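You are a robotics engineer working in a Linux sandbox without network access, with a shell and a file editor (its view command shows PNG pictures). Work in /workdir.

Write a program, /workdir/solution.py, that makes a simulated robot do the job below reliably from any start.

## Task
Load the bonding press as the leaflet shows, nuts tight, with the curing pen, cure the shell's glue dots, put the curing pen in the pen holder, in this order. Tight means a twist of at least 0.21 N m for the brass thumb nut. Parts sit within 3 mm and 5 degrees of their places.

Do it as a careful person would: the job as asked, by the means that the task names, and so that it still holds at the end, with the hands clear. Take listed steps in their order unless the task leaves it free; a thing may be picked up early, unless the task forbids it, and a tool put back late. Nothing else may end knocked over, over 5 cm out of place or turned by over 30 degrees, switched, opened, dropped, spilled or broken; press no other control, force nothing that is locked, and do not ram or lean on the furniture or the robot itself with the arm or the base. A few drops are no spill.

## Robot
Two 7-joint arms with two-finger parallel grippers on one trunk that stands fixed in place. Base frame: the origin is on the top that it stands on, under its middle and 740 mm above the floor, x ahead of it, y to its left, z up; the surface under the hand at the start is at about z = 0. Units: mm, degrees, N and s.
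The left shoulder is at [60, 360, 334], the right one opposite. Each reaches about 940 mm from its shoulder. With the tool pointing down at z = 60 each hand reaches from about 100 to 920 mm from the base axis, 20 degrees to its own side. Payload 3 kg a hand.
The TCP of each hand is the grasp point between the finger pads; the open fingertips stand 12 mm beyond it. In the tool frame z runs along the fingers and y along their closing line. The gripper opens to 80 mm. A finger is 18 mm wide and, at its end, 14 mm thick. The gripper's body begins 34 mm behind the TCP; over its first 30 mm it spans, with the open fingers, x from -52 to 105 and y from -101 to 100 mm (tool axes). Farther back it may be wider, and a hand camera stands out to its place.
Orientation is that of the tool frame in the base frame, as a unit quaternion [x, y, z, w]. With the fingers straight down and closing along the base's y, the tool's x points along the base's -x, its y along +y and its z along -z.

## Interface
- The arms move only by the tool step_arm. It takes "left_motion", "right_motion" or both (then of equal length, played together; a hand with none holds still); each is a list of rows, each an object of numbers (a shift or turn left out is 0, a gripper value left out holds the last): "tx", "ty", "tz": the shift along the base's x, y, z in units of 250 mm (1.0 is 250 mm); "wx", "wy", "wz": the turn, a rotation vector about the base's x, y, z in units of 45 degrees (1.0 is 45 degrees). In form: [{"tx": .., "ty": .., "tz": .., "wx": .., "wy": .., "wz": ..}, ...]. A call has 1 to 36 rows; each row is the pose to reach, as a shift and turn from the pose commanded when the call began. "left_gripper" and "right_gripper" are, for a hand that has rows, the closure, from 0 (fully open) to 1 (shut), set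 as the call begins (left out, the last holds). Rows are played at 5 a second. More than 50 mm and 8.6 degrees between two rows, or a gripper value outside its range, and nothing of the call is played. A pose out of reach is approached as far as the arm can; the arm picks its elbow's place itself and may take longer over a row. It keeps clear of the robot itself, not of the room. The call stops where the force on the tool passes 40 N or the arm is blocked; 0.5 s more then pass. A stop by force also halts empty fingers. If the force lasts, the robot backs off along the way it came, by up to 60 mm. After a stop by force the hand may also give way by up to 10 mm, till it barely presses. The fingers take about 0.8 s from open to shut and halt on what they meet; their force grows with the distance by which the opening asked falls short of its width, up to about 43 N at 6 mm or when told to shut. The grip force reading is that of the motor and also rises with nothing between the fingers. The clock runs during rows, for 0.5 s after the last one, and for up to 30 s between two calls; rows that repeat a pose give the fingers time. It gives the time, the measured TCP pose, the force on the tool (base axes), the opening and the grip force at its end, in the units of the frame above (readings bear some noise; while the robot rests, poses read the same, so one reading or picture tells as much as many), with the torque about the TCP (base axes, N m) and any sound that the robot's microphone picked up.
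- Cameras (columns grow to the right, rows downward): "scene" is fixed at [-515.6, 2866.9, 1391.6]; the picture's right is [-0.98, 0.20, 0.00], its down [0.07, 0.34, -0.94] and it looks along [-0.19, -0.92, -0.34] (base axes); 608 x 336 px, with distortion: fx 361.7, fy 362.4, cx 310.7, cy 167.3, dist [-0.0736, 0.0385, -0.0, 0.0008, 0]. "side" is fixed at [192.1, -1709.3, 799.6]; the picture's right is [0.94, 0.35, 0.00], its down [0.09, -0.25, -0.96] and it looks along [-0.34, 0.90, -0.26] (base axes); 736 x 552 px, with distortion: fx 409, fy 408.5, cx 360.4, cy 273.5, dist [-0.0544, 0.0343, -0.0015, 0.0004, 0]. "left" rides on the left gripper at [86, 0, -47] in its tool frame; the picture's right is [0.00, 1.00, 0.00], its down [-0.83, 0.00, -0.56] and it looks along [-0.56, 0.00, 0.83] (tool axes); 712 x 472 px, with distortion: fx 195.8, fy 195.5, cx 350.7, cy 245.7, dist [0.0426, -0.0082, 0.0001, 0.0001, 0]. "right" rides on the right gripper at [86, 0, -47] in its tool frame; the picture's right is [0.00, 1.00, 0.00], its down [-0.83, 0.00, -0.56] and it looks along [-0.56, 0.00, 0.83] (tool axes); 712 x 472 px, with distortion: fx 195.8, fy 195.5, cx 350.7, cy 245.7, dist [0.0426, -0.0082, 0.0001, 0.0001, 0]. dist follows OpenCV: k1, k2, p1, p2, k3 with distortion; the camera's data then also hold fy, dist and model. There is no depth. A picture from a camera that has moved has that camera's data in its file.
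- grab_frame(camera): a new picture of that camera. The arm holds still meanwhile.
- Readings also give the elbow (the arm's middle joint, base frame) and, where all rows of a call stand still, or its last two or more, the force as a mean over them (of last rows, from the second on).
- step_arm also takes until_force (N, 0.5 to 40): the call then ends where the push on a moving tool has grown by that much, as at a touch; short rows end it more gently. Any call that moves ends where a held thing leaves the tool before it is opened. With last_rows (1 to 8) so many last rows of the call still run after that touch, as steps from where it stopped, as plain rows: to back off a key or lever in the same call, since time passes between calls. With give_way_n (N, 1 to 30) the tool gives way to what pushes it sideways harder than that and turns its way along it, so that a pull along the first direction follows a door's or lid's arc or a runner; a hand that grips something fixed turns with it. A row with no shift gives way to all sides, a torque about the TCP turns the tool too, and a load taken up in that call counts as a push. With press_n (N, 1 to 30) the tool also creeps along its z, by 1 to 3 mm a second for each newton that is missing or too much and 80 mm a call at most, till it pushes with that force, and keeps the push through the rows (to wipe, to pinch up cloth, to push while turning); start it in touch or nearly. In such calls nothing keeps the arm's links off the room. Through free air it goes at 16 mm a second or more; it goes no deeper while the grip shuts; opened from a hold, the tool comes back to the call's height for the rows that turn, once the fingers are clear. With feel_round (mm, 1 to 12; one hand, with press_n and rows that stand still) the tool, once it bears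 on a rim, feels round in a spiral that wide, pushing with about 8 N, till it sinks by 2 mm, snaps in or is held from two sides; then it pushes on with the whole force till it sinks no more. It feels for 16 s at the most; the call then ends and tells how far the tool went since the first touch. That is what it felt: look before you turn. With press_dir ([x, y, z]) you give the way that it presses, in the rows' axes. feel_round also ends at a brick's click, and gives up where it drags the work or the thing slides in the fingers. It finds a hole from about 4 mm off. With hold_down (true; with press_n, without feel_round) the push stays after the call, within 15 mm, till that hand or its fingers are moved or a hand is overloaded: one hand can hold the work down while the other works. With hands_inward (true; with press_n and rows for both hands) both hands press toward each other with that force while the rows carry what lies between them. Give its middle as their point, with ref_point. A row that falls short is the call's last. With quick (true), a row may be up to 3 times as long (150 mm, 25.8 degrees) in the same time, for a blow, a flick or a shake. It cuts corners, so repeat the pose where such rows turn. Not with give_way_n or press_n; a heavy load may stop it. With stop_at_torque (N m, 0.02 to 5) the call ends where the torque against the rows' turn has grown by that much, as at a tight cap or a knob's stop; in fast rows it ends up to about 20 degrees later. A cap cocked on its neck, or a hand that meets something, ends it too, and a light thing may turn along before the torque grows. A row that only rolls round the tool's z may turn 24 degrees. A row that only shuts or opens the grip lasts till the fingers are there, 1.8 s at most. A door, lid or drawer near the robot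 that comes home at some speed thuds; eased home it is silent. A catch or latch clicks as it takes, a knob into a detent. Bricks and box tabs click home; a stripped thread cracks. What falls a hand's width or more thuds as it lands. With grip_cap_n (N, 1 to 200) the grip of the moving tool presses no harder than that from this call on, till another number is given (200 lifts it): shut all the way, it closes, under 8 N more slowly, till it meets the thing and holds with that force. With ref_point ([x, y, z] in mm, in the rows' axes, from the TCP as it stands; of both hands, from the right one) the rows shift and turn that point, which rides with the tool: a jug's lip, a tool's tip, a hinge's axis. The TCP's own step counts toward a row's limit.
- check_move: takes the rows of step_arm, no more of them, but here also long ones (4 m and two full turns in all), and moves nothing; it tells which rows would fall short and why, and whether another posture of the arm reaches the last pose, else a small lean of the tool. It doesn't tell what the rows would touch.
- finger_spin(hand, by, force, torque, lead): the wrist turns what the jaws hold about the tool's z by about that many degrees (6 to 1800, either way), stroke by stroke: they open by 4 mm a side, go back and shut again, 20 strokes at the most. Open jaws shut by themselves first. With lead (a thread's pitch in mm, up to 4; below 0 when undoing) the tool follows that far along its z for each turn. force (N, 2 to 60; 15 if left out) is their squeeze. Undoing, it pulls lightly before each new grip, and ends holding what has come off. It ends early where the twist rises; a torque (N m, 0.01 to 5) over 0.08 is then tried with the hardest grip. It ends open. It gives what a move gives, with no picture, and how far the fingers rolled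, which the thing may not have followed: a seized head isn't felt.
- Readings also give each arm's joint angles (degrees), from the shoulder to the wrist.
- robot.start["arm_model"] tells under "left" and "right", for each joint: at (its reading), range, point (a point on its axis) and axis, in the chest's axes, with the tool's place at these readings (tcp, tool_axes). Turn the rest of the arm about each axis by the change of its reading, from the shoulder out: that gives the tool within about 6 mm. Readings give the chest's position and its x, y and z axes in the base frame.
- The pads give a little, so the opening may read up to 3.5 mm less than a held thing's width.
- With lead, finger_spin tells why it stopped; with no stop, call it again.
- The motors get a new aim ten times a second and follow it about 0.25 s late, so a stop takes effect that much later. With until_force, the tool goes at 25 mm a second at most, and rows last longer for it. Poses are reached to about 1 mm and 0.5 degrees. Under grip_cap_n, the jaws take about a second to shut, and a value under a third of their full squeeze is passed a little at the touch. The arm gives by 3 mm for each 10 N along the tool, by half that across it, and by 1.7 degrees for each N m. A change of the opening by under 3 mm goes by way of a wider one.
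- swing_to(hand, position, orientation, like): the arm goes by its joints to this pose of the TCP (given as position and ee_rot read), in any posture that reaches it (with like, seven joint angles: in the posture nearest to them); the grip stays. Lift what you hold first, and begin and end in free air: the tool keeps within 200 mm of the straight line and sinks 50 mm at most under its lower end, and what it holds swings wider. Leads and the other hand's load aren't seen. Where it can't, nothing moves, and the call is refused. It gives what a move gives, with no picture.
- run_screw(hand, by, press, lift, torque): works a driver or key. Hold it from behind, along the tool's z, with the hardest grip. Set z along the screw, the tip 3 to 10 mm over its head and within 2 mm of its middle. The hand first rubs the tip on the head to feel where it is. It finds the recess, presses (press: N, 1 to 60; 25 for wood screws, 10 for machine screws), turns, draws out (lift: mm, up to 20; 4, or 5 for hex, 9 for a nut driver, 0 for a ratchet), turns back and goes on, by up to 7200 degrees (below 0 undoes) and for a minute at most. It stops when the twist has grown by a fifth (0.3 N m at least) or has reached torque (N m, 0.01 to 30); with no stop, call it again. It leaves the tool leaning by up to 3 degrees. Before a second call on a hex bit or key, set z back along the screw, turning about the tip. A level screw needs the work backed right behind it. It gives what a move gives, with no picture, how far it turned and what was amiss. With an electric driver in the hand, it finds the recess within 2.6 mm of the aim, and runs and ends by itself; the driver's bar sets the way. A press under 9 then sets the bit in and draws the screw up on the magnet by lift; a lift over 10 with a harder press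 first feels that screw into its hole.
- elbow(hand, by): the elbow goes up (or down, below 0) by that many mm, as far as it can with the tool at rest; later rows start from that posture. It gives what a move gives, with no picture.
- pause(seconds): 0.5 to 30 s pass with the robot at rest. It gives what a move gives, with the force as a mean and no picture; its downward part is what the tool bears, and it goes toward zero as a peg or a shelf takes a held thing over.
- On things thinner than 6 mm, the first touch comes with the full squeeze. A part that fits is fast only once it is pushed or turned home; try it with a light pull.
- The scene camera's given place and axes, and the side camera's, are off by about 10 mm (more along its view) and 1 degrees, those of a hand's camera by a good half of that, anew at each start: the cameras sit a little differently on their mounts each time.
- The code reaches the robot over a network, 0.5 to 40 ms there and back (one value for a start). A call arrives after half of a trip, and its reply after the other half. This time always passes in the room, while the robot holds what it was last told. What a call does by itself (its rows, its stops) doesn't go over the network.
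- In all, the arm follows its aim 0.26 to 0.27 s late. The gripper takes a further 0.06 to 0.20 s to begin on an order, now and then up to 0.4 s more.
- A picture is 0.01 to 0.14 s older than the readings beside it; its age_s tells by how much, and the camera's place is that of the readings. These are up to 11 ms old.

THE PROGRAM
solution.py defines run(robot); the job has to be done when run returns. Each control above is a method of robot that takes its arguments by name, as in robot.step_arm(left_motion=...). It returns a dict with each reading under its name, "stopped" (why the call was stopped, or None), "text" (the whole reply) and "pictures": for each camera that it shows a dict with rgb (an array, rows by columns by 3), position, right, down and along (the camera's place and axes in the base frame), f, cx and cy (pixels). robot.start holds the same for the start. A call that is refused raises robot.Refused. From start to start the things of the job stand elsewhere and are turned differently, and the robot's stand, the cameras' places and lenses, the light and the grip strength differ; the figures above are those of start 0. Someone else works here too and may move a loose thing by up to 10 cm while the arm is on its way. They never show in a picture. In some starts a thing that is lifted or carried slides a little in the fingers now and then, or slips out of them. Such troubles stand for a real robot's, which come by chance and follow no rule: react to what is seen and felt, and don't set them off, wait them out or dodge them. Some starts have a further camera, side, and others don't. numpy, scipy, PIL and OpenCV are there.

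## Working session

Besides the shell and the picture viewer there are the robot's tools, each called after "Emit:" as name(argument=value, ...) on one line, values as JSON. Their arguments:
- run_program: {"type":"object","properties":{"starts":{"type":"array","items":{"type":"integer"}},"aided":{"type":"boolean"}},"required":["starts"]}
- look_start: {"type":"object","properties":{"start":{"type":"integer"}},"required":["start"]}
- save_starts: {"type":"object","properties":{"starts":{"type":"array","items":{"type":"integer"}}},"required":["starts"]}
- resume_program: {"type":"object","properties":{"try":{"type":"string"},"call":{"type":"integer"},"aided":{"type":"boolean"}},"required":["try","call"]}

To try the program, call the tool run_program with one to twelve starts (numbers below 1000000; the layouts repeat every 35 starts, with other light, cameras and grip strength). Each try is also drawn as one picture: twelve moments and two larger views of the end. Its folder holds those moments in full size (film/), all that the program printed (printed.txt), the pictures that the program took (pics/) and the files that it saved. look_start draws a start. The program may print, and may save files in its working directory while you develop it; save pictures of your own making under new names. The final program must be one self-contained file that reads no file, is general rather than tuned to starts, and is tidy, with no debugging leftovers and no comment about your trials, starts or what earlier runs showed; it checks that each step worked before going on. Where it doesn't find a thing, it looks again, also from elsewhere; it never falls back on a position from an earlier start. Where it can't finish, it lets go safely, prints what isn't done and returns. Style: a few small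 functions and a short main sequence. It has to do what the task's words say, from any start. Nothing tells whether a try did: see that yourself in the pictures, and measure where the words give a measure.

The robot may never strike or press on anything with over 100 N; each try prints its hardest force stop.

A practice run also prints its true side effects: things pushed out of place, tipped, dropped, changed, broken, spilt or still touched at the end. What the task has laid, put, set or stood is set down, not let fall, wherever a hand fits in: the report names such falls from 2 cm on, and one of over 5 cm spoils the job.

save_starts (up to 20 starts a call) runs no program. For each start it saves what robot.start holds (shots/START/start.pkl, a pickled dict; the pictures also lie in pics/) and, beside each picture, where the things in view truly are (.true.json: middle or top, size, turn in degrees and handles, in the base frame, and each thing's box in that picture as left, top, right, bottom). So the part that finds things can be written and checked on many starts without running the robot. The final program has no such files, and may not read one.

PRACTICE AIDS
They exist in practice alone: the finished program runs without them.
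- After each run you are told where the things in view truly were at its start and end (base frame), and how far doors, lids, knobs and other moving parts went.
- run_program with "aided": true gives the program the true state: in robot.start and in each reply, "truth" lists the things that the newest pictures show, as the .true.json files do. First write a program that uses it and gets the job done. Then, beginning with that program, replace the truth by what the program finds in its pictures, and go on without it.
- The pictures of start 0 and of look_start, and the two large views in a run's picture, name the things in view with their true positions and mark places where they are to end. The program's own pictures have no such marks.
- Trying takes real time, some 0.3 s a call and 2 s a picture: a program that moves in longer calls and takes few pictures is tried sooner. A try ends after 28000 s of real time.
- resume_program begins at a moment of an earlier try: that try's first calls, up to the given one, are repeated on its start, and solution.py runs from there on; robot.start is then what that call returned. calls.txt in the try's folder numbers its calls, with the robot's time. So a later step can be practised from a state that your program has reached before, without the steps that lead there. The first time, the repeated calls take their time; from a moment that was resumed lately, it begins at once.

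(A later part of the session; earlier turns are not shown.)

```bash
cd /workdir; cat runs/054_start124/printed.txt | head -30; cat lg; ./lg 054_start124 '' 200 | grep -v -- '-> \[\] ' | wc -l;  ./lg 054_start124 'load display' 200 | grep -v -- '-> \[\] ' | head -150
```

```text
Trying again: the fingers did not get hold of the locating pin
Trying again: the fingers did not get hold of the display
Stopped, since no hand can get at the display. Not done: loading the display, loading the glass, loading the pressure plate, tightening the nuts, curing the glue dots and putting the pen back
#!/bin/bash
# lg run [from-pattern] [width]
grep -v "^ *[0-9]* *search\|check_hold \(left\|right\)$\| take \[\| recheck <\| measure_at <\| lower \(left\|right\)\|STATE\| measure_nut " runs/$1*/log.txt | sed -n "/${2:-.}/,\$p" | sed 's/locating //; s/: it sank and bears again.*/ sank/' | cut -c1-${3:-170}
1237
  608 load display
  608  choose <display [ 36.4 196.7   0. ] y170.5 s0.67 m0.74> [<display [ 225.1 -100.1   67. ] y90.0>] [ ]
  608  bring_out <display [ 36.4 196.7   0. ] y170.5 s0.67 m0.74>
  608   move_aside <display [ 36.4 196.7   0. ] y170.5 s0.67 m0.74> display [     ]
  608    choose <display [ 36.4 196.7   0. ] y170.5 s0.67 m0.74> [<display [520.  259.9   0. ] y120.0>] [     ]
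  625     -> [r w56 (36.4,196.7,16.0 y132 l-20)->(520.0,259.9,16.0 y120 l-20)] 
  638      ->  <display [ 35.7 197.1   0. ] y170.7 s0.67 m0.74>TRUE[36.0, 197.0, 5.0] y-9.0 t0 z[0.0, 9.0]
  652     find_near display [ 35.7 197.1   0. ]
  698       -> [<display [ 92.8 273.1   0. ] y0.2 s0.45 m0.63>] 
  698      dark_patches display [#58 #59 #60]
  698       -> [<display [117.7 265.1   0. ] y0.0>] 
  724       -> [<display [ 92.8 273.2   0. ] y0.0 s0.41 m0.68>] 
  724      ->  KNOWN display<display [ 92.8 273.2   0. ] y0.0 s0.41 m0.68> TRUE ((93.0, 273.0, 5.0), 0.0, 0, (0.0, 9.0))
  724     !! take the fingers did not get hold of the display
  724    !! move_aside the fingers did not get hold of the display
  724   !! bring_out the fingers did not get hold of the display
  724  !! load the fingers did not get hold of the display
  724 load display
  724  choose <display [ 92.8 273.2   0. ] y0.0 s0.41 m0.68> [<display [ 225.1 -100.1   67. ] y90.0>] [ ]
  724  bring_out <display [ 92.8 273.2   0. ] y0.0 s0.41 m0.68>
  724   move_aside <display [ 92.8 273.2   0. ] y0.0 s0.41 m0.68> display [     ]
  724    choose <display [ 92.8 273.2   0. ] y0.0 s0.41 m0.68> [] [     ]
  724    -> False 
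  758   slide <display [ 92.8 273.2   0. ] y0.0 s0.41 m0.68> [  41.4 -154.5    0. ]
  758    -> False 
  758   slide <display [ 92.8 273.2   0. ] y0.0 s0.41 m0.68> [  80.  -138.6    0. ]
  758    -> False 
  758   slide <display [ 92.8 273.2   0. ] y0.0 s0.41 m0.68> [  33.6 -125.6    0. ]
  758    -> False 
  758   slide <display [ 92.8 273.2   0. ] y0.0 s0.41 m0.68> [  65.  -112.6    0. ]
  758    -> False 
  758   slide <display [ 92.8 273.2   0. ] y0.0 s0.41 m0.68> [ 70.7 -70.7   0. ]
  758    -> False 
  758   slide <display [ 92.8 273.2   0. ] y0.0 s0.41 m0.68> [ 50.  -86.6   0. ]
  758    -> False 
  758   slide <display [ 92.8 273.2   0. ] y0.0 s0.41 m0.68> [  -0. -160.    0.]
  758    -> False 
  758   slide <display [ 92.8 273.2   0. ] y0.0 s0.41 m0.68> [  -0. -130.    0.]
  758    -> False 
  758   slide <display [ 92.8 273.2   0. ] y0.0 s0.41 m0.68> [ 60.6 -35.    0. ]
  758    -> False 
  758   slide <display [ 92.8 273.2   0. ] y0.0 s0.41 m0.68> [ 25.9 -96.6   0. ]
  758    -> False 
  758   slide <display [ 92.8 273.2   0. ] y0.0 s0.41 m0.68> [ 67.6 -18.1   0. ]
  758    -> False 
  758   slide <display [ 92.8 273.2   0. ] y0.0 s0.41 m0.68> [212.5  56.9   0. ]
  758    -> False 
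  758   slide <display [ 92.8 273.2   0. ] y0.0 s0.41 m0.68> [ 49.5 -49.5   0. ]
  758    -> False 
  758   slide <display [ 92.8 273.2   0. ] y0.0 s0.41 m0.68> [ 35.  -60.6   0. ]
  758    -> False 
  758   slide <display [ 92.8 273.2   0. ] y0.0 s0.41 m0.68> [183.5  49.2   0. ]
  758    -> False 
  758   slide <display [ 92.8 273.2   0. ] y0.0 s0.41 m0.68> [154.5  41.4   0. ]
  758    -> False 
  758   slide <display [ 92.8 273.2   0. ] y0.0 s0.41 m0.68> [ 18.1 -67.6   0. ]
  758    -> False 
  758   slide <display [ 92.8 273.2   0. ] y0.0 s0.41 m0.68> [  -0. -190.    0.]
  758    -> False 
  758   slide <display [ 92.8 273.2   0. ] y0.0 s0.41 m0.68> [ -33.6 -125.6    0. ]
  758    -> False 
  758   slide <display [ 92.8 273.2   0. ] y0.0 s0.41 m0.68> [70.  0.  0.]
  758    -> False 
  758   slide <display [ 92.8 273.2   0. ] y0.0 s0.41 m0.68> [ -41.4 -154.5    0. ]
  758    -> False 
  758   slide <display [ 92.8 273.2   0. ] y0.0 s0.41 m0.68> [125.6  33.6   0. ]
  758    -> False 
  758   slide <display [ 92.8 273.2   0. ] y0.0 s0.41 m0.68> [-25.9 -96.6   0. ]
  758    -> False 
  758   slide <display [ 92.8 273.2   0. ] y0.0 s0.41 m0.68> [96.6 25.9  0. ]
  758    -> False 
  758   slide <display [ 92.8 273.2   0. ] y0.0 s0.41 m0.68> [ -0. -70.   0.]
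  758    -> False 
  758   slide <display [ 92.8 273.2   0. ] y0.0 s0.41 m0.68> [  -0. -220.    0.]
  758    -> False 
  758   slide <display [ 92.8 273.2   0. ] y0.0 s0.41 m0.68> [  -0. -250.    0.]
  758    -> False 
  758   slide <display [ 92.8 273.2   0. ] y0.0 s0.41 m0.68> [ -49.2 -183.5    0. ]
  758    -> False 
  758   slide <display [ 92.8 273.2   0. ] y0.0 s0.41 m0.68> [ -80.  -138.6    0. ]
  758    -> False 
  758   slide <display [ 92.8 273.2   0. ] y0.0 s0.41 m0.68> [-18.1 -67.6   0. ]
  758    -> False 
  758   slide <display [ 92.8 273.2   0. ] y0.0 s0.41 m0.68> [-50.  -86.6   0. ]
  758    -> False 
  758   slide <display [ 92.8 273.2   0. ] y0.0 s0.41 m0.68> [ 20.7 -77.3   0. ]
  758    -> False 
  758   slide <display [ 92.8 273.2   0. ] y0.0 s0.41 m0.68> [ 40.  -69.3   0. ]
  758    -> False 
  758   slide <display [ 92.8 273.2   0. ] y0.0 s0.41 m0.68> [ 16.8 -62.8   0. ]
  758    -> False 
  758   slide <display [ 92.8 273.2   0. ] y0.0 s0.41 m0.68> [ 32.5 -56.3   0. ]
  758    -> False 
  758   slide <display [ 92.8 273.2   0. ] y0.0 s0.41 m0.68> [ 35.4 -35.4   0. ]
  758    -> False 
  758   slide <display [ 92.8 273.2   0. ] y0.0 s0.41 m0.68> [ 25.  -43.3   0. ]
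  758    -> False 
  758   slide <display [ 92.8 273.2   0. ] y0.0 s0.41 m0.68> [ -0. -80.   0.]
  758    -> False 
  758   slide <display [ 92.8 273.2   0. ] y0.0 s0.41 m0.68> [ -0. -65.   0.]
  758    -> False 
  758   slide <display [ 92.8 273.2   0. ] y0.0 s0.41 m0.68> [ 30.3 -17.5   0. ]
  758    -> False 
  758   slide <display [ 92.8 273.2   0. ] y0.0 s0.41 m0.68> [ 12.9 -48.3   0. ]
  758    -> False 
  758   slide <display [ 92.8 273.2   0. ] y0.0 s0.41 m0.68> [33.8 -9.1  0. ]
  758    -> False 
  758   slide <display [ 92.8 273.2   0. ] y0.0 s0.41 m0.68> [106.3  28.5   0. ]
  758    -> False 
  758   slide <display [ 92.8 273.2   0. ] y0.0 s0.41 m0.68> [ 24.7 -24.7   0. ]
  758    -> False 
  758   slide <display [ 92.8 273.2   0. ] y0.0 s0.41 m0.68> [ 17.5 -30.3   0. ]
  758    -> False 
  758   slide <display [ 92.8 273.2   0. ] y0.0 s0.41 m0.68> [91.8 24.6  0. ]
  758    -> False 
  758   slide <display [ 92.8 273.2   0. ] y0.0 s0.41 m0.68> [77.3 20.7  0. ]
  758    -> False 
  758   slide <display [ 92.8 273.2   0. ] y0.0 s0.41 m0.68> [  9.1 -33.8   0. ]
  758    -> False 
  758   slide <display [ 92.8 273.2   0. ] y0.0 s0.41 m0.68> [ -0. -95.   0.]
  758    -> False 
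  758   slide <display [ 92.8 273.2   0. ] y0.0 s0.41 m0.68> [-16.8 -62.8   0. ]
  758    -> False 
  758   slide <display [ 92.8 273.2   0. ] y0.0 s0.41 m0.68> [35.  0.  0.]
  758    -> False 
  758   slide <display [ 92.8 273.2   0. ] y0.0 s0.41 m0.68> [-20.7 -77.3   0. ]
  758    -> False 
  758   slide <display [ 92.8 273.2   0. ] y0.0 s0.41 m0.68> [62.8 16.8  0. ]
  758    -> False 
  758   slide <display [ 92.8 273.2   0. ] y0.0 s0.41 m0.68> [-12.9 -48.3   0. ]
  758    -> False 
  758   slide <display [ 92.8 273.2   0. ] y0.0 s0.41 m0.68> [48.3 12.9  0. ]
  758    -> False 
  758   slide <display [ 92.8 273.2   0. ] y0.0 s0.41 m0.68> [ -0. -35.   0.]
  758    -> False 
  758   slide <display [ 92.8 273.2   0. ] y0.0 s0.41 m0.68> [  -0. -110.    0.]
  758    -> False 
  758   slide <display [ 92.8 273.2   0. ] y0.0 s0.41 m0.68> [  -0. -125.    0.]
  758    -> False 
  758   slide <display [ 92.8 273.2   0. ] y0.0 s0.41 m0.68> [-24.6 -91.8   0. ]
  758    -> False 
  758   slide <display [ 92.8 273.2   0. ] y0.0 s0.41 m0.68> [-40.  -69.3   0. ]
  758    -> False 
  758   slide <display [ 92.8 273.2   0. ] y0.0 s0.41 m0.68> [ -9.1 -33.8   0. ]
  758    -> False 
  758   slide <display [ 92.8 273.2   0. ] y0.0 s0.41 m0.68> [-25.  -43.3   0. ]
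  758    -> False 
  758   -> False 
  758  find_near display [ 92.8 273.2   0. ]
 1007    -> [<display [ 92.7 273.1   0. ] y0.0 s0.40 m0.61>] 
```

View /workdir/runs/054_start124/film.png

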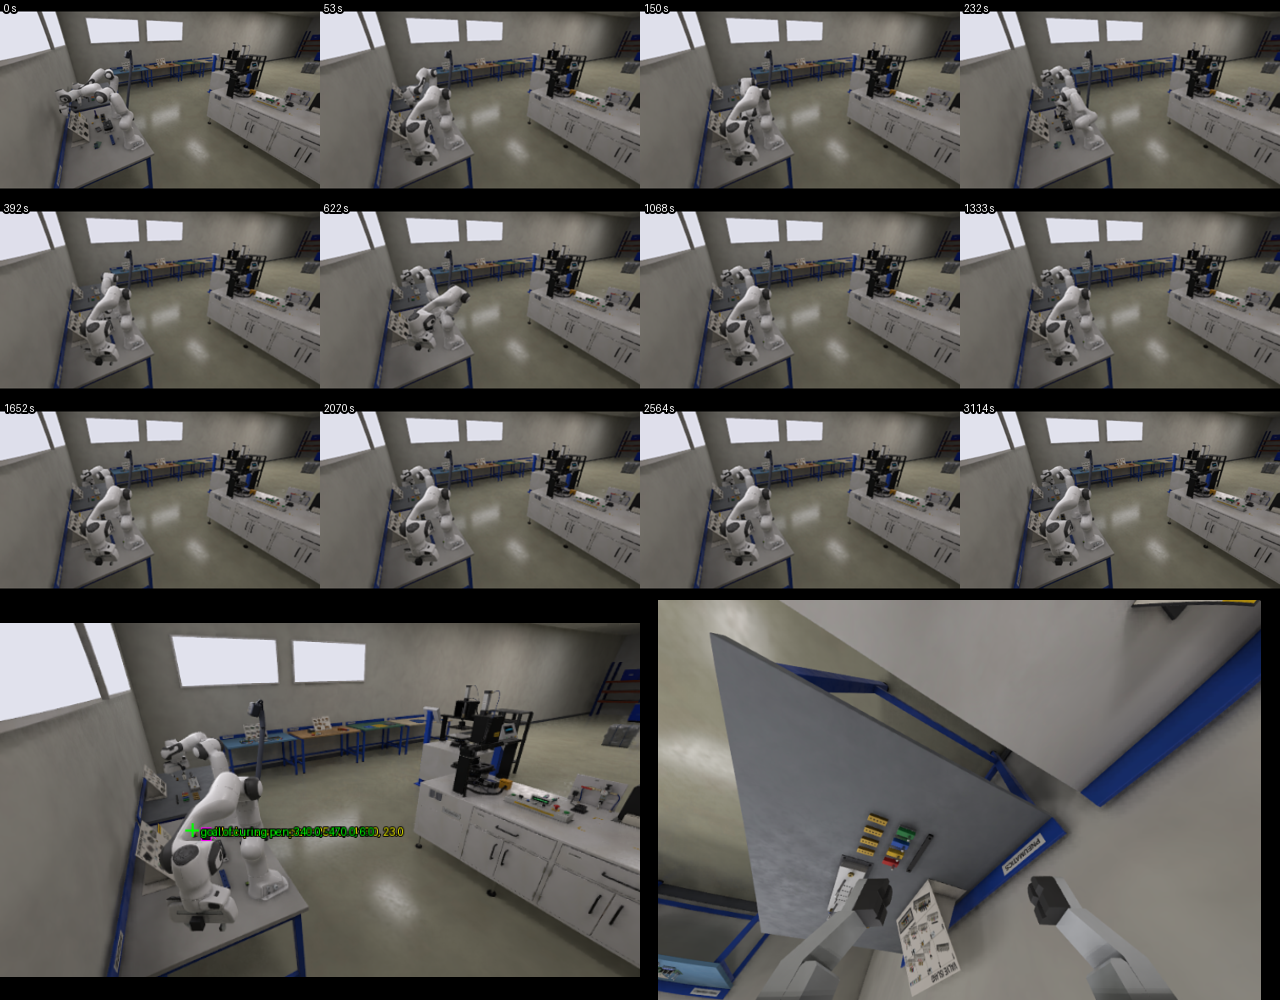

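```bash
cd /workdir; awk '$1>=608 && $1<=730' runs/054_start124/log.txt | cut -c1-260 | head -70; grep -n "" runs/054_start124/calls.txt | awk '{print}' | grep -v check_move | awk '{ if ($0 ~ / 6[2-5][0-9]\.[0-9]/) print }' | cut -c1-220 | head -50
```

```text
  608 load display
  608  choose <display [ 36.4 196.7   0. ] y170.5 s0.67 m0.74> [<display [ 225.1 -100.1   67. ] y90.0>] [ ]
  608  bring_out <display [ 36.4 196.7   0. ] y170.5 s0.67 m0.74>
  608   move_aside <display [ 36.4 196.7   0. ] y170.5 s0.67 m0.74> display [     ]
  608    choose <display [ 36.4 196.7   0. ] y170.5 s0.67 m0.74> [<display [520.  259.9   0. ] y120.0>] [     ]
  625     -> [r w56 (36.4,196.7,16.0 y132 l-20)->(520.0,259.9,16.0 y120 l-20)] 
  625    take [r w56 (36.4,196.7,16.0 y132 l-20)->(520.0,259.9,16.0 y120 l-20)]
  638     recheck <display [ 36.4 196.7   0. ] y170.5 s0.67 m0.74> #57
  638      ->  <display [ 35.7 197.1   0. ] y170.7 s0.67 m0.74>TRUE[36.0, 197.0, 5.0] y-9.0 t0 z[0.0, 9.0]
  652     find_near display [ 35.7 197.1   0. ]
  698      search display [#58 #59 #60] 2 0.60
  698       -> [<display [ 92.8 273.1   0. ] y0.2 s0.45 m0.63>] 
  698      search display [#58 #59 #60] 2 0.60
  698       -> [] 
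  698      search display [#58 #59 #60] 2 0.60
  698       -> [] 
  698      search display [#58 #59 #60] 2 0.60
  698       -> [] 
  698      search display [#58 #59 #60] 2 0.60
  698       -> [] 
  698      search upturned display [#58 #59 #60] 2 0.60
  698       -> [] 
  698      search upturned display [#58 #59 #60] 2 0.60
  698       -> [] 
  698      search upturned display [#58 #59 #60] 2 0.60
  698       -> [] 
  698      search upturned display [#58 #59 #60] 2 0.60
  698       -> [] 
  698      search upturned display [#58 #59 #60] 2 0.60
  698       -> [] 
  698      dark_patches display [#58 #59 #60]
  698       -> [<display [117.7 265.1   0. ] y0.0>] 
  724      search display [#61 #62] 1 0.90
  724       -> [<display [ 92.8 273.2   0. ] y0.0 s0.41 m0.68>] 
  724      search upturned display [#61 #62] 1 0.90
  724       -> [] 
  724      ->  KNOWN display<display [ 92.8 273.2   0. ] y0.0 s0.41 m0.68> TRUE ((93.0, 273.0, 5.0), 0.0, 0, (0.0, 9.0))
  724     !! take the fingers did not get hold of the display
  724    !! move_aside the fingers did not get hold of the display
  724   !! bring_out the fingers did not get hold of the display
  724  !! load the fingers did not get hold of the display
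  724 load display
  724  choose <display [ 92.8 273.2   0. ] y0.0 s0.41 m0.68> [<display [ 225.1 -100.1   67. ] y90.0>] [ ]
  724  bring_out <display [ 92.8 273.2   0. ] y0.0 s0.41 m0.68>
  724   move_aside <display [ 92.8 273.2   0. ] y0.0 s0.41 m0.68> display [     ]
  724    choose <display [ 92.8 273.2   0. ] y0.0 s0.41 m0.68> [] [     ]
  724    -> False 
378:378 622.0 s step_arm
379:379 623.7 s step_arm
380:380 624.9 s swing_to
385:385 633.3 s step_arm
386:386 637.7 s step_arm
387:387 637.7 s grab_frame
388:388 639.6 s step_arm
389:389 640.6 s step_arm
390:390 641.5 s step_arm
391:391 642.5 s step_arm
392:392 643.5 s step_arm
393:393 645.0 s step_arm
394:394 646.0 s step_arm
395:395 648.0 s step_arm
396:396 649.9 s step_arm
397:397 651.1 s step_arm
398:398 652.0 s step_arm
```

```bash
cd /workdir; cat src/p4_plan.py
```

```text
# ---------------------------------------------------------------- finding room for the hand

def block_points(low, high, spacing=6.):
    """Points all over the surface of a block."""
    points = np.array(list(product(*(np.linspace(a, b, int((b - a) / spacing) + 2) for a, b in zip(low, high)))))
    return points[(np.isclose(points, low) | np.isclose(points, high)).any(1)]


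@lru_cache
def hand_points(opening):
    """The hand's surface in the tool frame, and how much of a margin each point keeps from what is below it."""
    half = opening / 2
    fingers = [((-9.5, half, -8), (9.5, half + 13.5, 12)), ((-13, half + 6, -24), (13, half + 20, -8)),
               ((-13, half + 12, -35), (13, half + 27, -24))]
    blocks = [block_points(*block, 4.) * [1, side, 1] for block in fingers for side in (1, -1)]
    blocks += [block_points(*block) for block in (((-22, -101, -60), (22, 101, -35)), ((-31, -102, -115), (31, 102, -60)),
                                                  ((-53, -19, -90), (-28, 19, -44)), ((70, -19, -80), (110, 19, -36)),
                                                  ((30, -8, -95), (70, 8, -60)))]
    points = np.concatenate(blocks + [block_points((-50, -50, -300), (50, 92, -110), 14.)])
    return points, np.clip(-points[:, 2] / 35, 0, 1)


@lru_cache
def thing_points(kind):
    return np.concatenate([block_points((x - length / 2, y - (width or length) / 2, 0), (x + length / 2, y + (width or length) / 2, height))
                           for x, y, length, width, height in kind.solids])


class Room:
    """Tells by how many mm a hand, and what it carries, clears everything; -1 where it doesn't."""
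    MARGINS = 0, 2, 4, 8, 12

    def __init__(self, bench, without=()):
        self.cells, heights = bench.cells, bench.heights(without)
        self.maps = [cv2.dilate(heights, cv2.getStructuringElement(cv2.MORPH_ELLIPSE, (m + 1, m + 1))) for m in self.MARGINS]

    def __call__(self, pose, opening, held=None):
        points, weights = hand_points(round(opening))
        if held:
            load = held.point(thing_points(held.kind))
            points, weights = np.concatenate([points, load]), np.concatenate([weights, np.ones(len(load))])
        points = pose.p + points @ pose.rot.as_matrix().T
        cells, z = self.cells(points), points[:, 2]
        for margin, heights in zip(self.MARGINS[::-1], self.maps[::-1]):
            close = z - weights * margin <= heights[cells]
            if not close.any():
                return margin
            cells, z, weights = (cells[0][close], cells[1][close]), z[close], weights[close]
        return -1

    def along(self, start, end, opening, held=None):
        count = int(gap(start.p, end.p) / 12) + 2
        least = self.MARGINS[-1]
        for p in np.linspace(start.p, end.p, count):
            if (least := min(least, self(end._replace(p=p), opening, held))) < 0:
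                break
        return least

    def shows(self, p, pose):
        """Whether nothing stands between a place and the hand's camera."""
        points = np.linspace(p, pose.p + pose.rot.apply(CAMERA), 60)
        points = points[np.linalg.norm((points - p)[:, :2], axis=1) > 22]
        return all(points[:, 2] > self.maps[0][self.cells(points)])


def hop(hand, start, end, room, opening, held, lowest):
    """The lowest clear way from one pose to another: up, round the arm's base, and down."""
    def lifted(pose, z):
        azimuth, radius, _, roll, lean = hand.polar(pose)
        while radius < 400 and (radius < 200 + z / 5 or hand.slack(hand.unpolar(azimuth, radius, z, roll, lean)) < 0 < hand.slack(pose)):
            radius += 10
        return hand.unpolar(azimuth, radius, z, roll, lean) if z > pose.p[2] else pose

    if hand.is_cramped(start) or hand.is_cramped(end):
        ramp = hand.arc(start, end)
        if all(room.along(a, b, opening, held) >= 2 for a, b in zip([start] + ramp, ramp)):
            return ramp
    for z in np.arange(max(min(start.p[2], end.p[2]), lowest), 460, 15):
        first, last = lifted(start, z), lifted(end, z)
        path = [first] + hand.arc(first, last)
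        between = (a.toward(b, along / gap(a.p, b.p)) for a, b in zip(path, path[1:]) for along in np.arange(20, gap(a.p, b.p), 20))
        if (all(room(pose.shifted(-8 * UP), opening, held) >= 8 for pose in chain(path, between))
                and all(gap(a.p, b.p) < 1 or room.along(a, b, opening, held) >= 0 for a, b in ((start, first), (last, end)))):
            return path + [end]
    return None


def route(hand, start, end, room, opening, held=None, lowest=100):
    """A clear way from one pose to another. A long way to or from the other arm's base passes a point in front, to stay low there."""
    rest = room, opening, held, lowest
    near, far = sorted((start, end), key=hand.elbow_room)
    if hand.elbow_room(near) < 0 < hand.side * hand.polar(far)[0] + 20 or hand.is_cramped(near) and gap(near.p, far.p) > 120:
        via = hand.unpolar(-35 * hand.side, 370, 200, *hand.polar(near)[3:])
        if all(legs := [hop(hand, start, via, *rest), hop(hand, via, end, *rest)]):
            return legs[0] + legs[1]
    return hop(hand, start, end, *rest)


def hover(hand, room, pose, opening):
    """A pose short of a grip, from which the camera sees the thing."""
    near, more = pose.shifted(30 * UP), 20 if hand.is_cramped(pose) else 70
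    back = near.shifted(-more * pose.rot.apply(UP))
    return back if room.along(back, near, opening) >= min(4, room(pose, opening)) else near.shifted(more * UP)


# ---------------------------------------------------------------- choosing a grip

class Hold(namedtuple('Hold', 'height width wide narrow turns leans ahead', defaults=[0])):
    """A way to hold a thing: the TCP's height over its foot, the width between the pads, the openings to come and
    to leave with, the hand's turns against it (None for any), the leans by merit, and how far ahead the TCP is."""

    def skew(self, thing, yaw):
        """By how much the jaws turn a thing into line with them."""
        return wrap(yaw - thing.yaw, 90) if self.turns else 0

    def pose(self, thing, yaw, lean):
        return Pose(thing.point([0, 0, self.height]) + self.ahead * heading(yaw - self.skew(thing, yaw)), wrap(yaw), lean)

    def load(self, thing, pose):
        """The gripped thing in the tool frame, with its x axis as near to the hand's yaw as its symmetry allows."""
        skew = self.skew(thing, pose.yaw)
        yaw = pose.yaw - wrap(pose.yaw - thing.yaw - skew, thing.kind.period or 1e-9)
        held = Thing(thing.kind, pose.p + turn(skew).apply(thing.p - pose.p), turn(yaw)).within(pose)
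        return replace(held, p=held.p * [1, 0, 1])


ANY_LEAN = 10, 0, 20, -10, 30, -20, 40, 50, 55
HOLDS = {
    PIN: [Hold(24, 14, 30, 24, None, ANY_LEAN), Hold(24, 14, 21, 21, None, ANY_LEAN), Hold(24, 14, 21, 21, None, ANY_LEAN, 6)],
    SHELL: [Hold(16, 58, 76, 65, (0, 180), (10, 0, 20, 30, -10)), Hold(16, 58, 66, 65, (0, 180), (10, 0, 20, 30, 40, -10))],
    DISPLAY: [Hold(16, 26, 44, 34, (0, 180), (0,)), Hold(16, 26, 33, 34, (0, 180), (0,))],
    GLASS: [Hold(12.8, 58, 76, 65, (0, 180), (0,)), Hold(12.8, 58, 66, 65, (0, 180), (0,))],
    PLATE: [Hold(38, 32, 52, 44, None, (0, 10, 20, 30))],
    NUT: [Hold(16, 28, 46, 38, None, (0,)), Hold(16, 28, 36, 38, None, (0,))],
    PEN: [Hold(111, 18, 40, 30, None, (0, 10, 20, 30, 40))],
    LYING_PIN: [Hold(16.2, 14, 30, 24, (0,), (45, 40, 50, 35), 10), Hold(15.5, 14, 30, 24, (180,), (-20, -15, -10), -10)],
    LYING_PEN: [Hold(16.5, 18, 36, 30, (0,), (45, 40, 35, 30), 45), Hold(15.5, 18, 36, 30, (180,), (-20, -15, -10), -45)],
    UPTURNED_PIN: [Hold(20, 14, 30, 24, None, (50, 45), 7)],
    UPTURNED_NUT: [Hold(16.2, 28, 42, 38, None, (52, 50), 5)],
    NUT_ON_RIM: [Hold(19, 28, 42, 38, (0,), (50, 45, 55), 8)],
    UPTURNED_DISPLAY: [Hold(16.2, 26, 42, 36, (0, 180), (50, 46), 23)],
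    DISPLAY_ON_END: [Hold(54, 26, 42, 34, (0,), (60, 56, 65), 10)],
    UPTURNED_SHELL: [Hold(16.2, 58, 76, 68, (0, 180), (45, 40, 50, 35), 38)],
    SHELL_ON_END: [Hold(90, 58, 76, 66, (0,), (62, 58, 70), 9.5)],
}
# Ways that only do for setting a thing down in a better place.
SPARE_HOLDS = {
    PIN: [Hold(29, 14, 21, 21, None, (*range(-30, 66, 10), 65), ahead) for ahead in (0, 6, -5)],
    SHELL: [Hold(16, 58, 66, 65, (0, 180), (-20, 50, *ANY_LEAN[:7]), ahead) for ahead in (0, 25, -25)],
    DISPLAY: [Hold(16, 26, 36, 34, (0, 180), ANY_LEAN[:8], ahead) for ahead in (0, 22, -22)]
    + [Hold(16, 64, 76, 74, (90, -90), ANY_LEAN[:8])]
    + [Hold(16, 26, 56, 34, (20, -20, 38, -38, 160, -160, 142, -142), ANY_LEAN[:8], ahead) for ahead in (0, 18, -18)],
    PLATE: [Hold(38, 32, 44, 44, None, (40, 50, 60, -10))],
    NUT: [Hold(16, 28, 38, 38, None, (10, 20, 30, 40, 45, -10, -20))],
    LYING_PIN: [Hold(13.5, 14, 24, 22, (0, 180), (0,)), Hold(16.2, 14, 22, 22, (0, 180), (10, 20, 30, 40, 50, -10, -20)),
                Hold(13.5, 31, 42, 40, (90, -90), (0,)), Hold(16.2, 31, 42, 40, (90, -90), (15, 30, 45, -15))],
    LYING_PEN: [Hold(16.2, 18, 30, 28, (0, 180), (0, 10, 20, 30, 40, -10, -20), ahead) for ahead in (0, 35, -35)],
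    NUT_ON_RIM: [Hold(21, 28, 40, 38, (0, 180), ANY_LEAN, ahead) for ahead in (0, 6)],
    DISPLAY_ON_END: [Hold(58, 26, 42, 36, (0, 180), ANY_LEAN)],
    SHELL_ON_END: [Hold(98, 58, 76, 68, (0, 180), ANY_LEAN)],
}
SPARE_HOLDS |= {kind: HOLDS[kind.upright] + SPARE_HOLDS[kind.upright]
                for kind in (UPTURNED_PIN, UPTURNED_NUT, UPTURNED_DISPLAY, UPTURNED_SHELL)}
Grip = namedtuple('Grip', 'hand hold thing take put goal')


def by_price(options):
    return sorted(options, key=lambda option: option[0])


def strain(hand, pose, room):
    """A price for working close to things, near the ends of the arm's range, or with the upper arm upright, where it jerks."""
    wrist = hand.wrist(pose)
    upright = abs(np.hypot(np.hypot(*wrist[:2]) - 82.5, wrist[2] - 316) - 393)
    return ({0: 60, 2: 25, 4: 8, 8: 2}.get(room, 0) + abs(hand.polar(pose)[3]) / 25 + max(0, 25 - hand.slack(pose)) / 2.5
            + max(0, 30 - upright) / 3 + max(0, -hand.elbow_room(pose)) / 2)


def has_reach(hand, pose):
    return min(hand.slack(pose.shifted(UP * rise)) for rise in (0, 40, 80)) > 0


def takes(hands, thing, holds, room):
    """The ways to take hold of a thing, each with its price."""
    for hand, (rank, hold) in product(hands, enumerate(holds)):
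        for (order, lean), swing in product(enumerate(hold.leans), hold.turns or range(0, 360, 10)):
            pose = hold.pose(thing, thing.yaw + swing, lean)
            if has_reach(hand, pose) and (margin := room(pose, hold.wide)) >= 0:
                yield strain(hand, pose, margin) + 4 * order + 6 * rank + 5 * hand.parked, hand, hold, pose


def pose_for(held, goal, yaw):
    """The hand's pose, at about that yaw, in which a held thing stands as the goal."""
    held = held.taken_as(goal.kind)
    up = held.rot.apply(UP)
    pose = Pose(goal.p, yaw, np.degrees(np.arctan2(up[0], -up[2])))
    if goal.kind.period:
        pose = pose._replace(yaw=yaw + wrap(goal.yaw - held.out_of(pose).yaw, goal.kind.period))
    return pose.shifted(-pose.rot.apply(held.p))


def puts(hand, held, goal, opening, room):
    """The ways to set a held thing down as the goal, each with its price."""
    for yaw in np.arange(0, 360, goal.kind.period or 30):
        pose = pose_for(held, goal, yaw)
        if has_reach(hand, pose) and (margin := room(pose.shifted(goal.kind.play * UP), opening)) >= 0:
            yield strain(hand, pose, margin), pose


def grips(hands, thing, goals, holds, room):
    """The ways to take a thing and set it down as one of the goals, each with its price, the best first."""
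    known, options = {}, []
    for (price, hand, hold, take), (number, goal) in product(takes(hands, thing, holds, room), enumerate(goals)):
        key = hand, hold, goal, take.lean, thing.kind.period and round(take.yaw - hold.skew(thing, take.yaw))
        if key not in known:
            known[key] = list(puts(hand, hold.load(thing, take), goal, hold.narrow, room))
        options += [(price + more + 8 * number / len(goals), Grip(hand, hold, thing, take, put, goal)) for more, put in known[key]]
    return by_price(options)


def all_holds(kind):
    return HOLDS.get(kind, []) + SPARE_HOLDS.get(kind, [])


def slides(bench, hands, thing):
    """The straight ways on which a thing can be slid to where it can be gripped, each with some of those grips, the best first."""
    room, outline, options = Room(bench, [thing]), thing.point(thing_points(thing.kind)), []
    holds, downhill = HOLDS[thing.kind][:1] + SPARE_HOLDS.get(thing.kind, []), at_height(thing.rot.apply(UP), 0)
    level = thing.p[2] if is_on_press(thing) else 0
    above = np.maximum(room.maps[1] - level, 0)
    for way in map(heading, range(0, 360, 15)):
        start = least = above[bench.cells(outline)].sum()
        for length in range(10, 280, 10):
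            touching, p = above[bench.cells(outline + length * way)].sum(), thing.p + length * way
            if touching > least + start / 10 or not bench.on_top(p) or room.maps[0][bench.cells(p + 15 * way)] < level - 1:
                break
            least = min(least, touching)
            moved = Thing(thing.kind, at_height(p, level), turn(thing.yaw))
            if length % 30 == 0 and touching == 0 and (ways := by_price(takes(hands, moved, holds, room))):
                options.append((abs(length - 120 * (thing.kind is PLATE)) + 5 * ways[0][0] - 250 * way @ downhill, (length + 10) * way, ways[:6]))
                if ways[0][0] < 12:
                    break
    return [option[1:] for option in by_price(options)]


def touches(hands, thing, shift, room):
    """The poses in which the fingertips can bear on a thing all the way, as (hand, opening, pose), the best first."""
    top = thing.kind.solids[0][4]
    local = thing.rot.inv().apply(shift / np.linalg.norm(shift))
    spots = {PLATE: [(x * np.sign(local[0] or 1), 0) for x in (35, 75)],  # pushed from behind, it would swing round
             SHELL: [(x, 0) for x in (0, 45, -45)],
             DISPLAY: [(x, 0) for x in (0, 24, -24)], GLASS: [(local[0] * 15, local[1] * 10)]}.get(thing.kind, MIDDLE)
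    fingers = [(30, 0)] if thing.kind is GLASS else [(0, 0), (40, 27), (40, -27), (80, 47), (80, -47)]  # both fingertips bear, or only one
    options = []
    for (opening, aside), (rank, spot), lean, swing in product(fingers, enumerate(spots), (0, 10, -10, 20, -20, 30, 45, 55),
                                                               (90, -90) if thing.kind is GLASS else np.arange(0, 360, 7.5)):
        pose = Pose(thing.point([*spot, 3 if thing.kind is SHELL and not rank and not aside else top]), thing.yaw + swing, lean)
        pose = pose.shifted(pose.rot.apply([9 * np.sign(lean), aside, -12]))
        if (margin := room(pose.shifted(2 * UP), opening)) >= 0:
            options += [(strain(hand, pose, margin) + abs(lean) / 3 + 3 * bool(rank) + abs(aside) / 2 + 5 * hand.parked, hand, opening, pose)
                        for hand in hands if has_reach(hand, pose) and has_reach(hand, pose.shifted(shift))]
    return ((hand, opening, pose) for _, hand, opening, pose in by_price(options)
            if room.along(pose.shifted(2 * UP), pose.shifted(2 * UP + shift), opening) >= 0)


def in_the_way(bench, hands, thing):
    """The loose things round a thing, first those that keep the hands from it."""
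    def count(*without):
        return len(list(takes(hands, thing, all_holds(thing.kind), Room(bench, [thing, *without]))))

    others = [other for other in bench.things if other is not thing and not other.placed and gap(other.p, thing.p) < 220]
    others = [other for other in others if gap(other.p, thing.p) < 150 or count(other) > count()]
    return sorted(others, key=lambda other: (-count(other), gap(other.p, thing.p)))


def turned_about(kind, p):
    return [Thing(kind, p, turn(yaw)) for yaw in np.arange(0, kind.period or 1, 30)]


def free_spots(bench, thing, kind):
    """Clear places on the bench where a thing can be set down as a kind."""
    clear = cv2.distanceTransform(np.uint8(bench.heights([thing]) == 0), cv2.DIST_L2, 3) * bench.grid.cell
    chart = Chart((400, bench.press.p[1], 0), (140, 540), 10)
    points = chart.points(0)
    need = max(kind.solids[0][2], thing.kind.solids[0][2]) / 2 + 10
    clear = clear[bench.cells(points)]
    scores = np.where(clear > min(need, 60), np.minimum(clear, need + 55) - abs(points[..., 1]) / 15, -99)
    spots = [spot for score, p, _ in chart.peaks(scores + 90, scores, 16, 70) if score > 0 for spot in turned_about(kind, p)]
    blocked = Room(bench, [thing]).maps[3] > 0
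    return [spot for spot in spots if not blocked[bench.cells(spot.point(thing_points(kind)))].any()]
```

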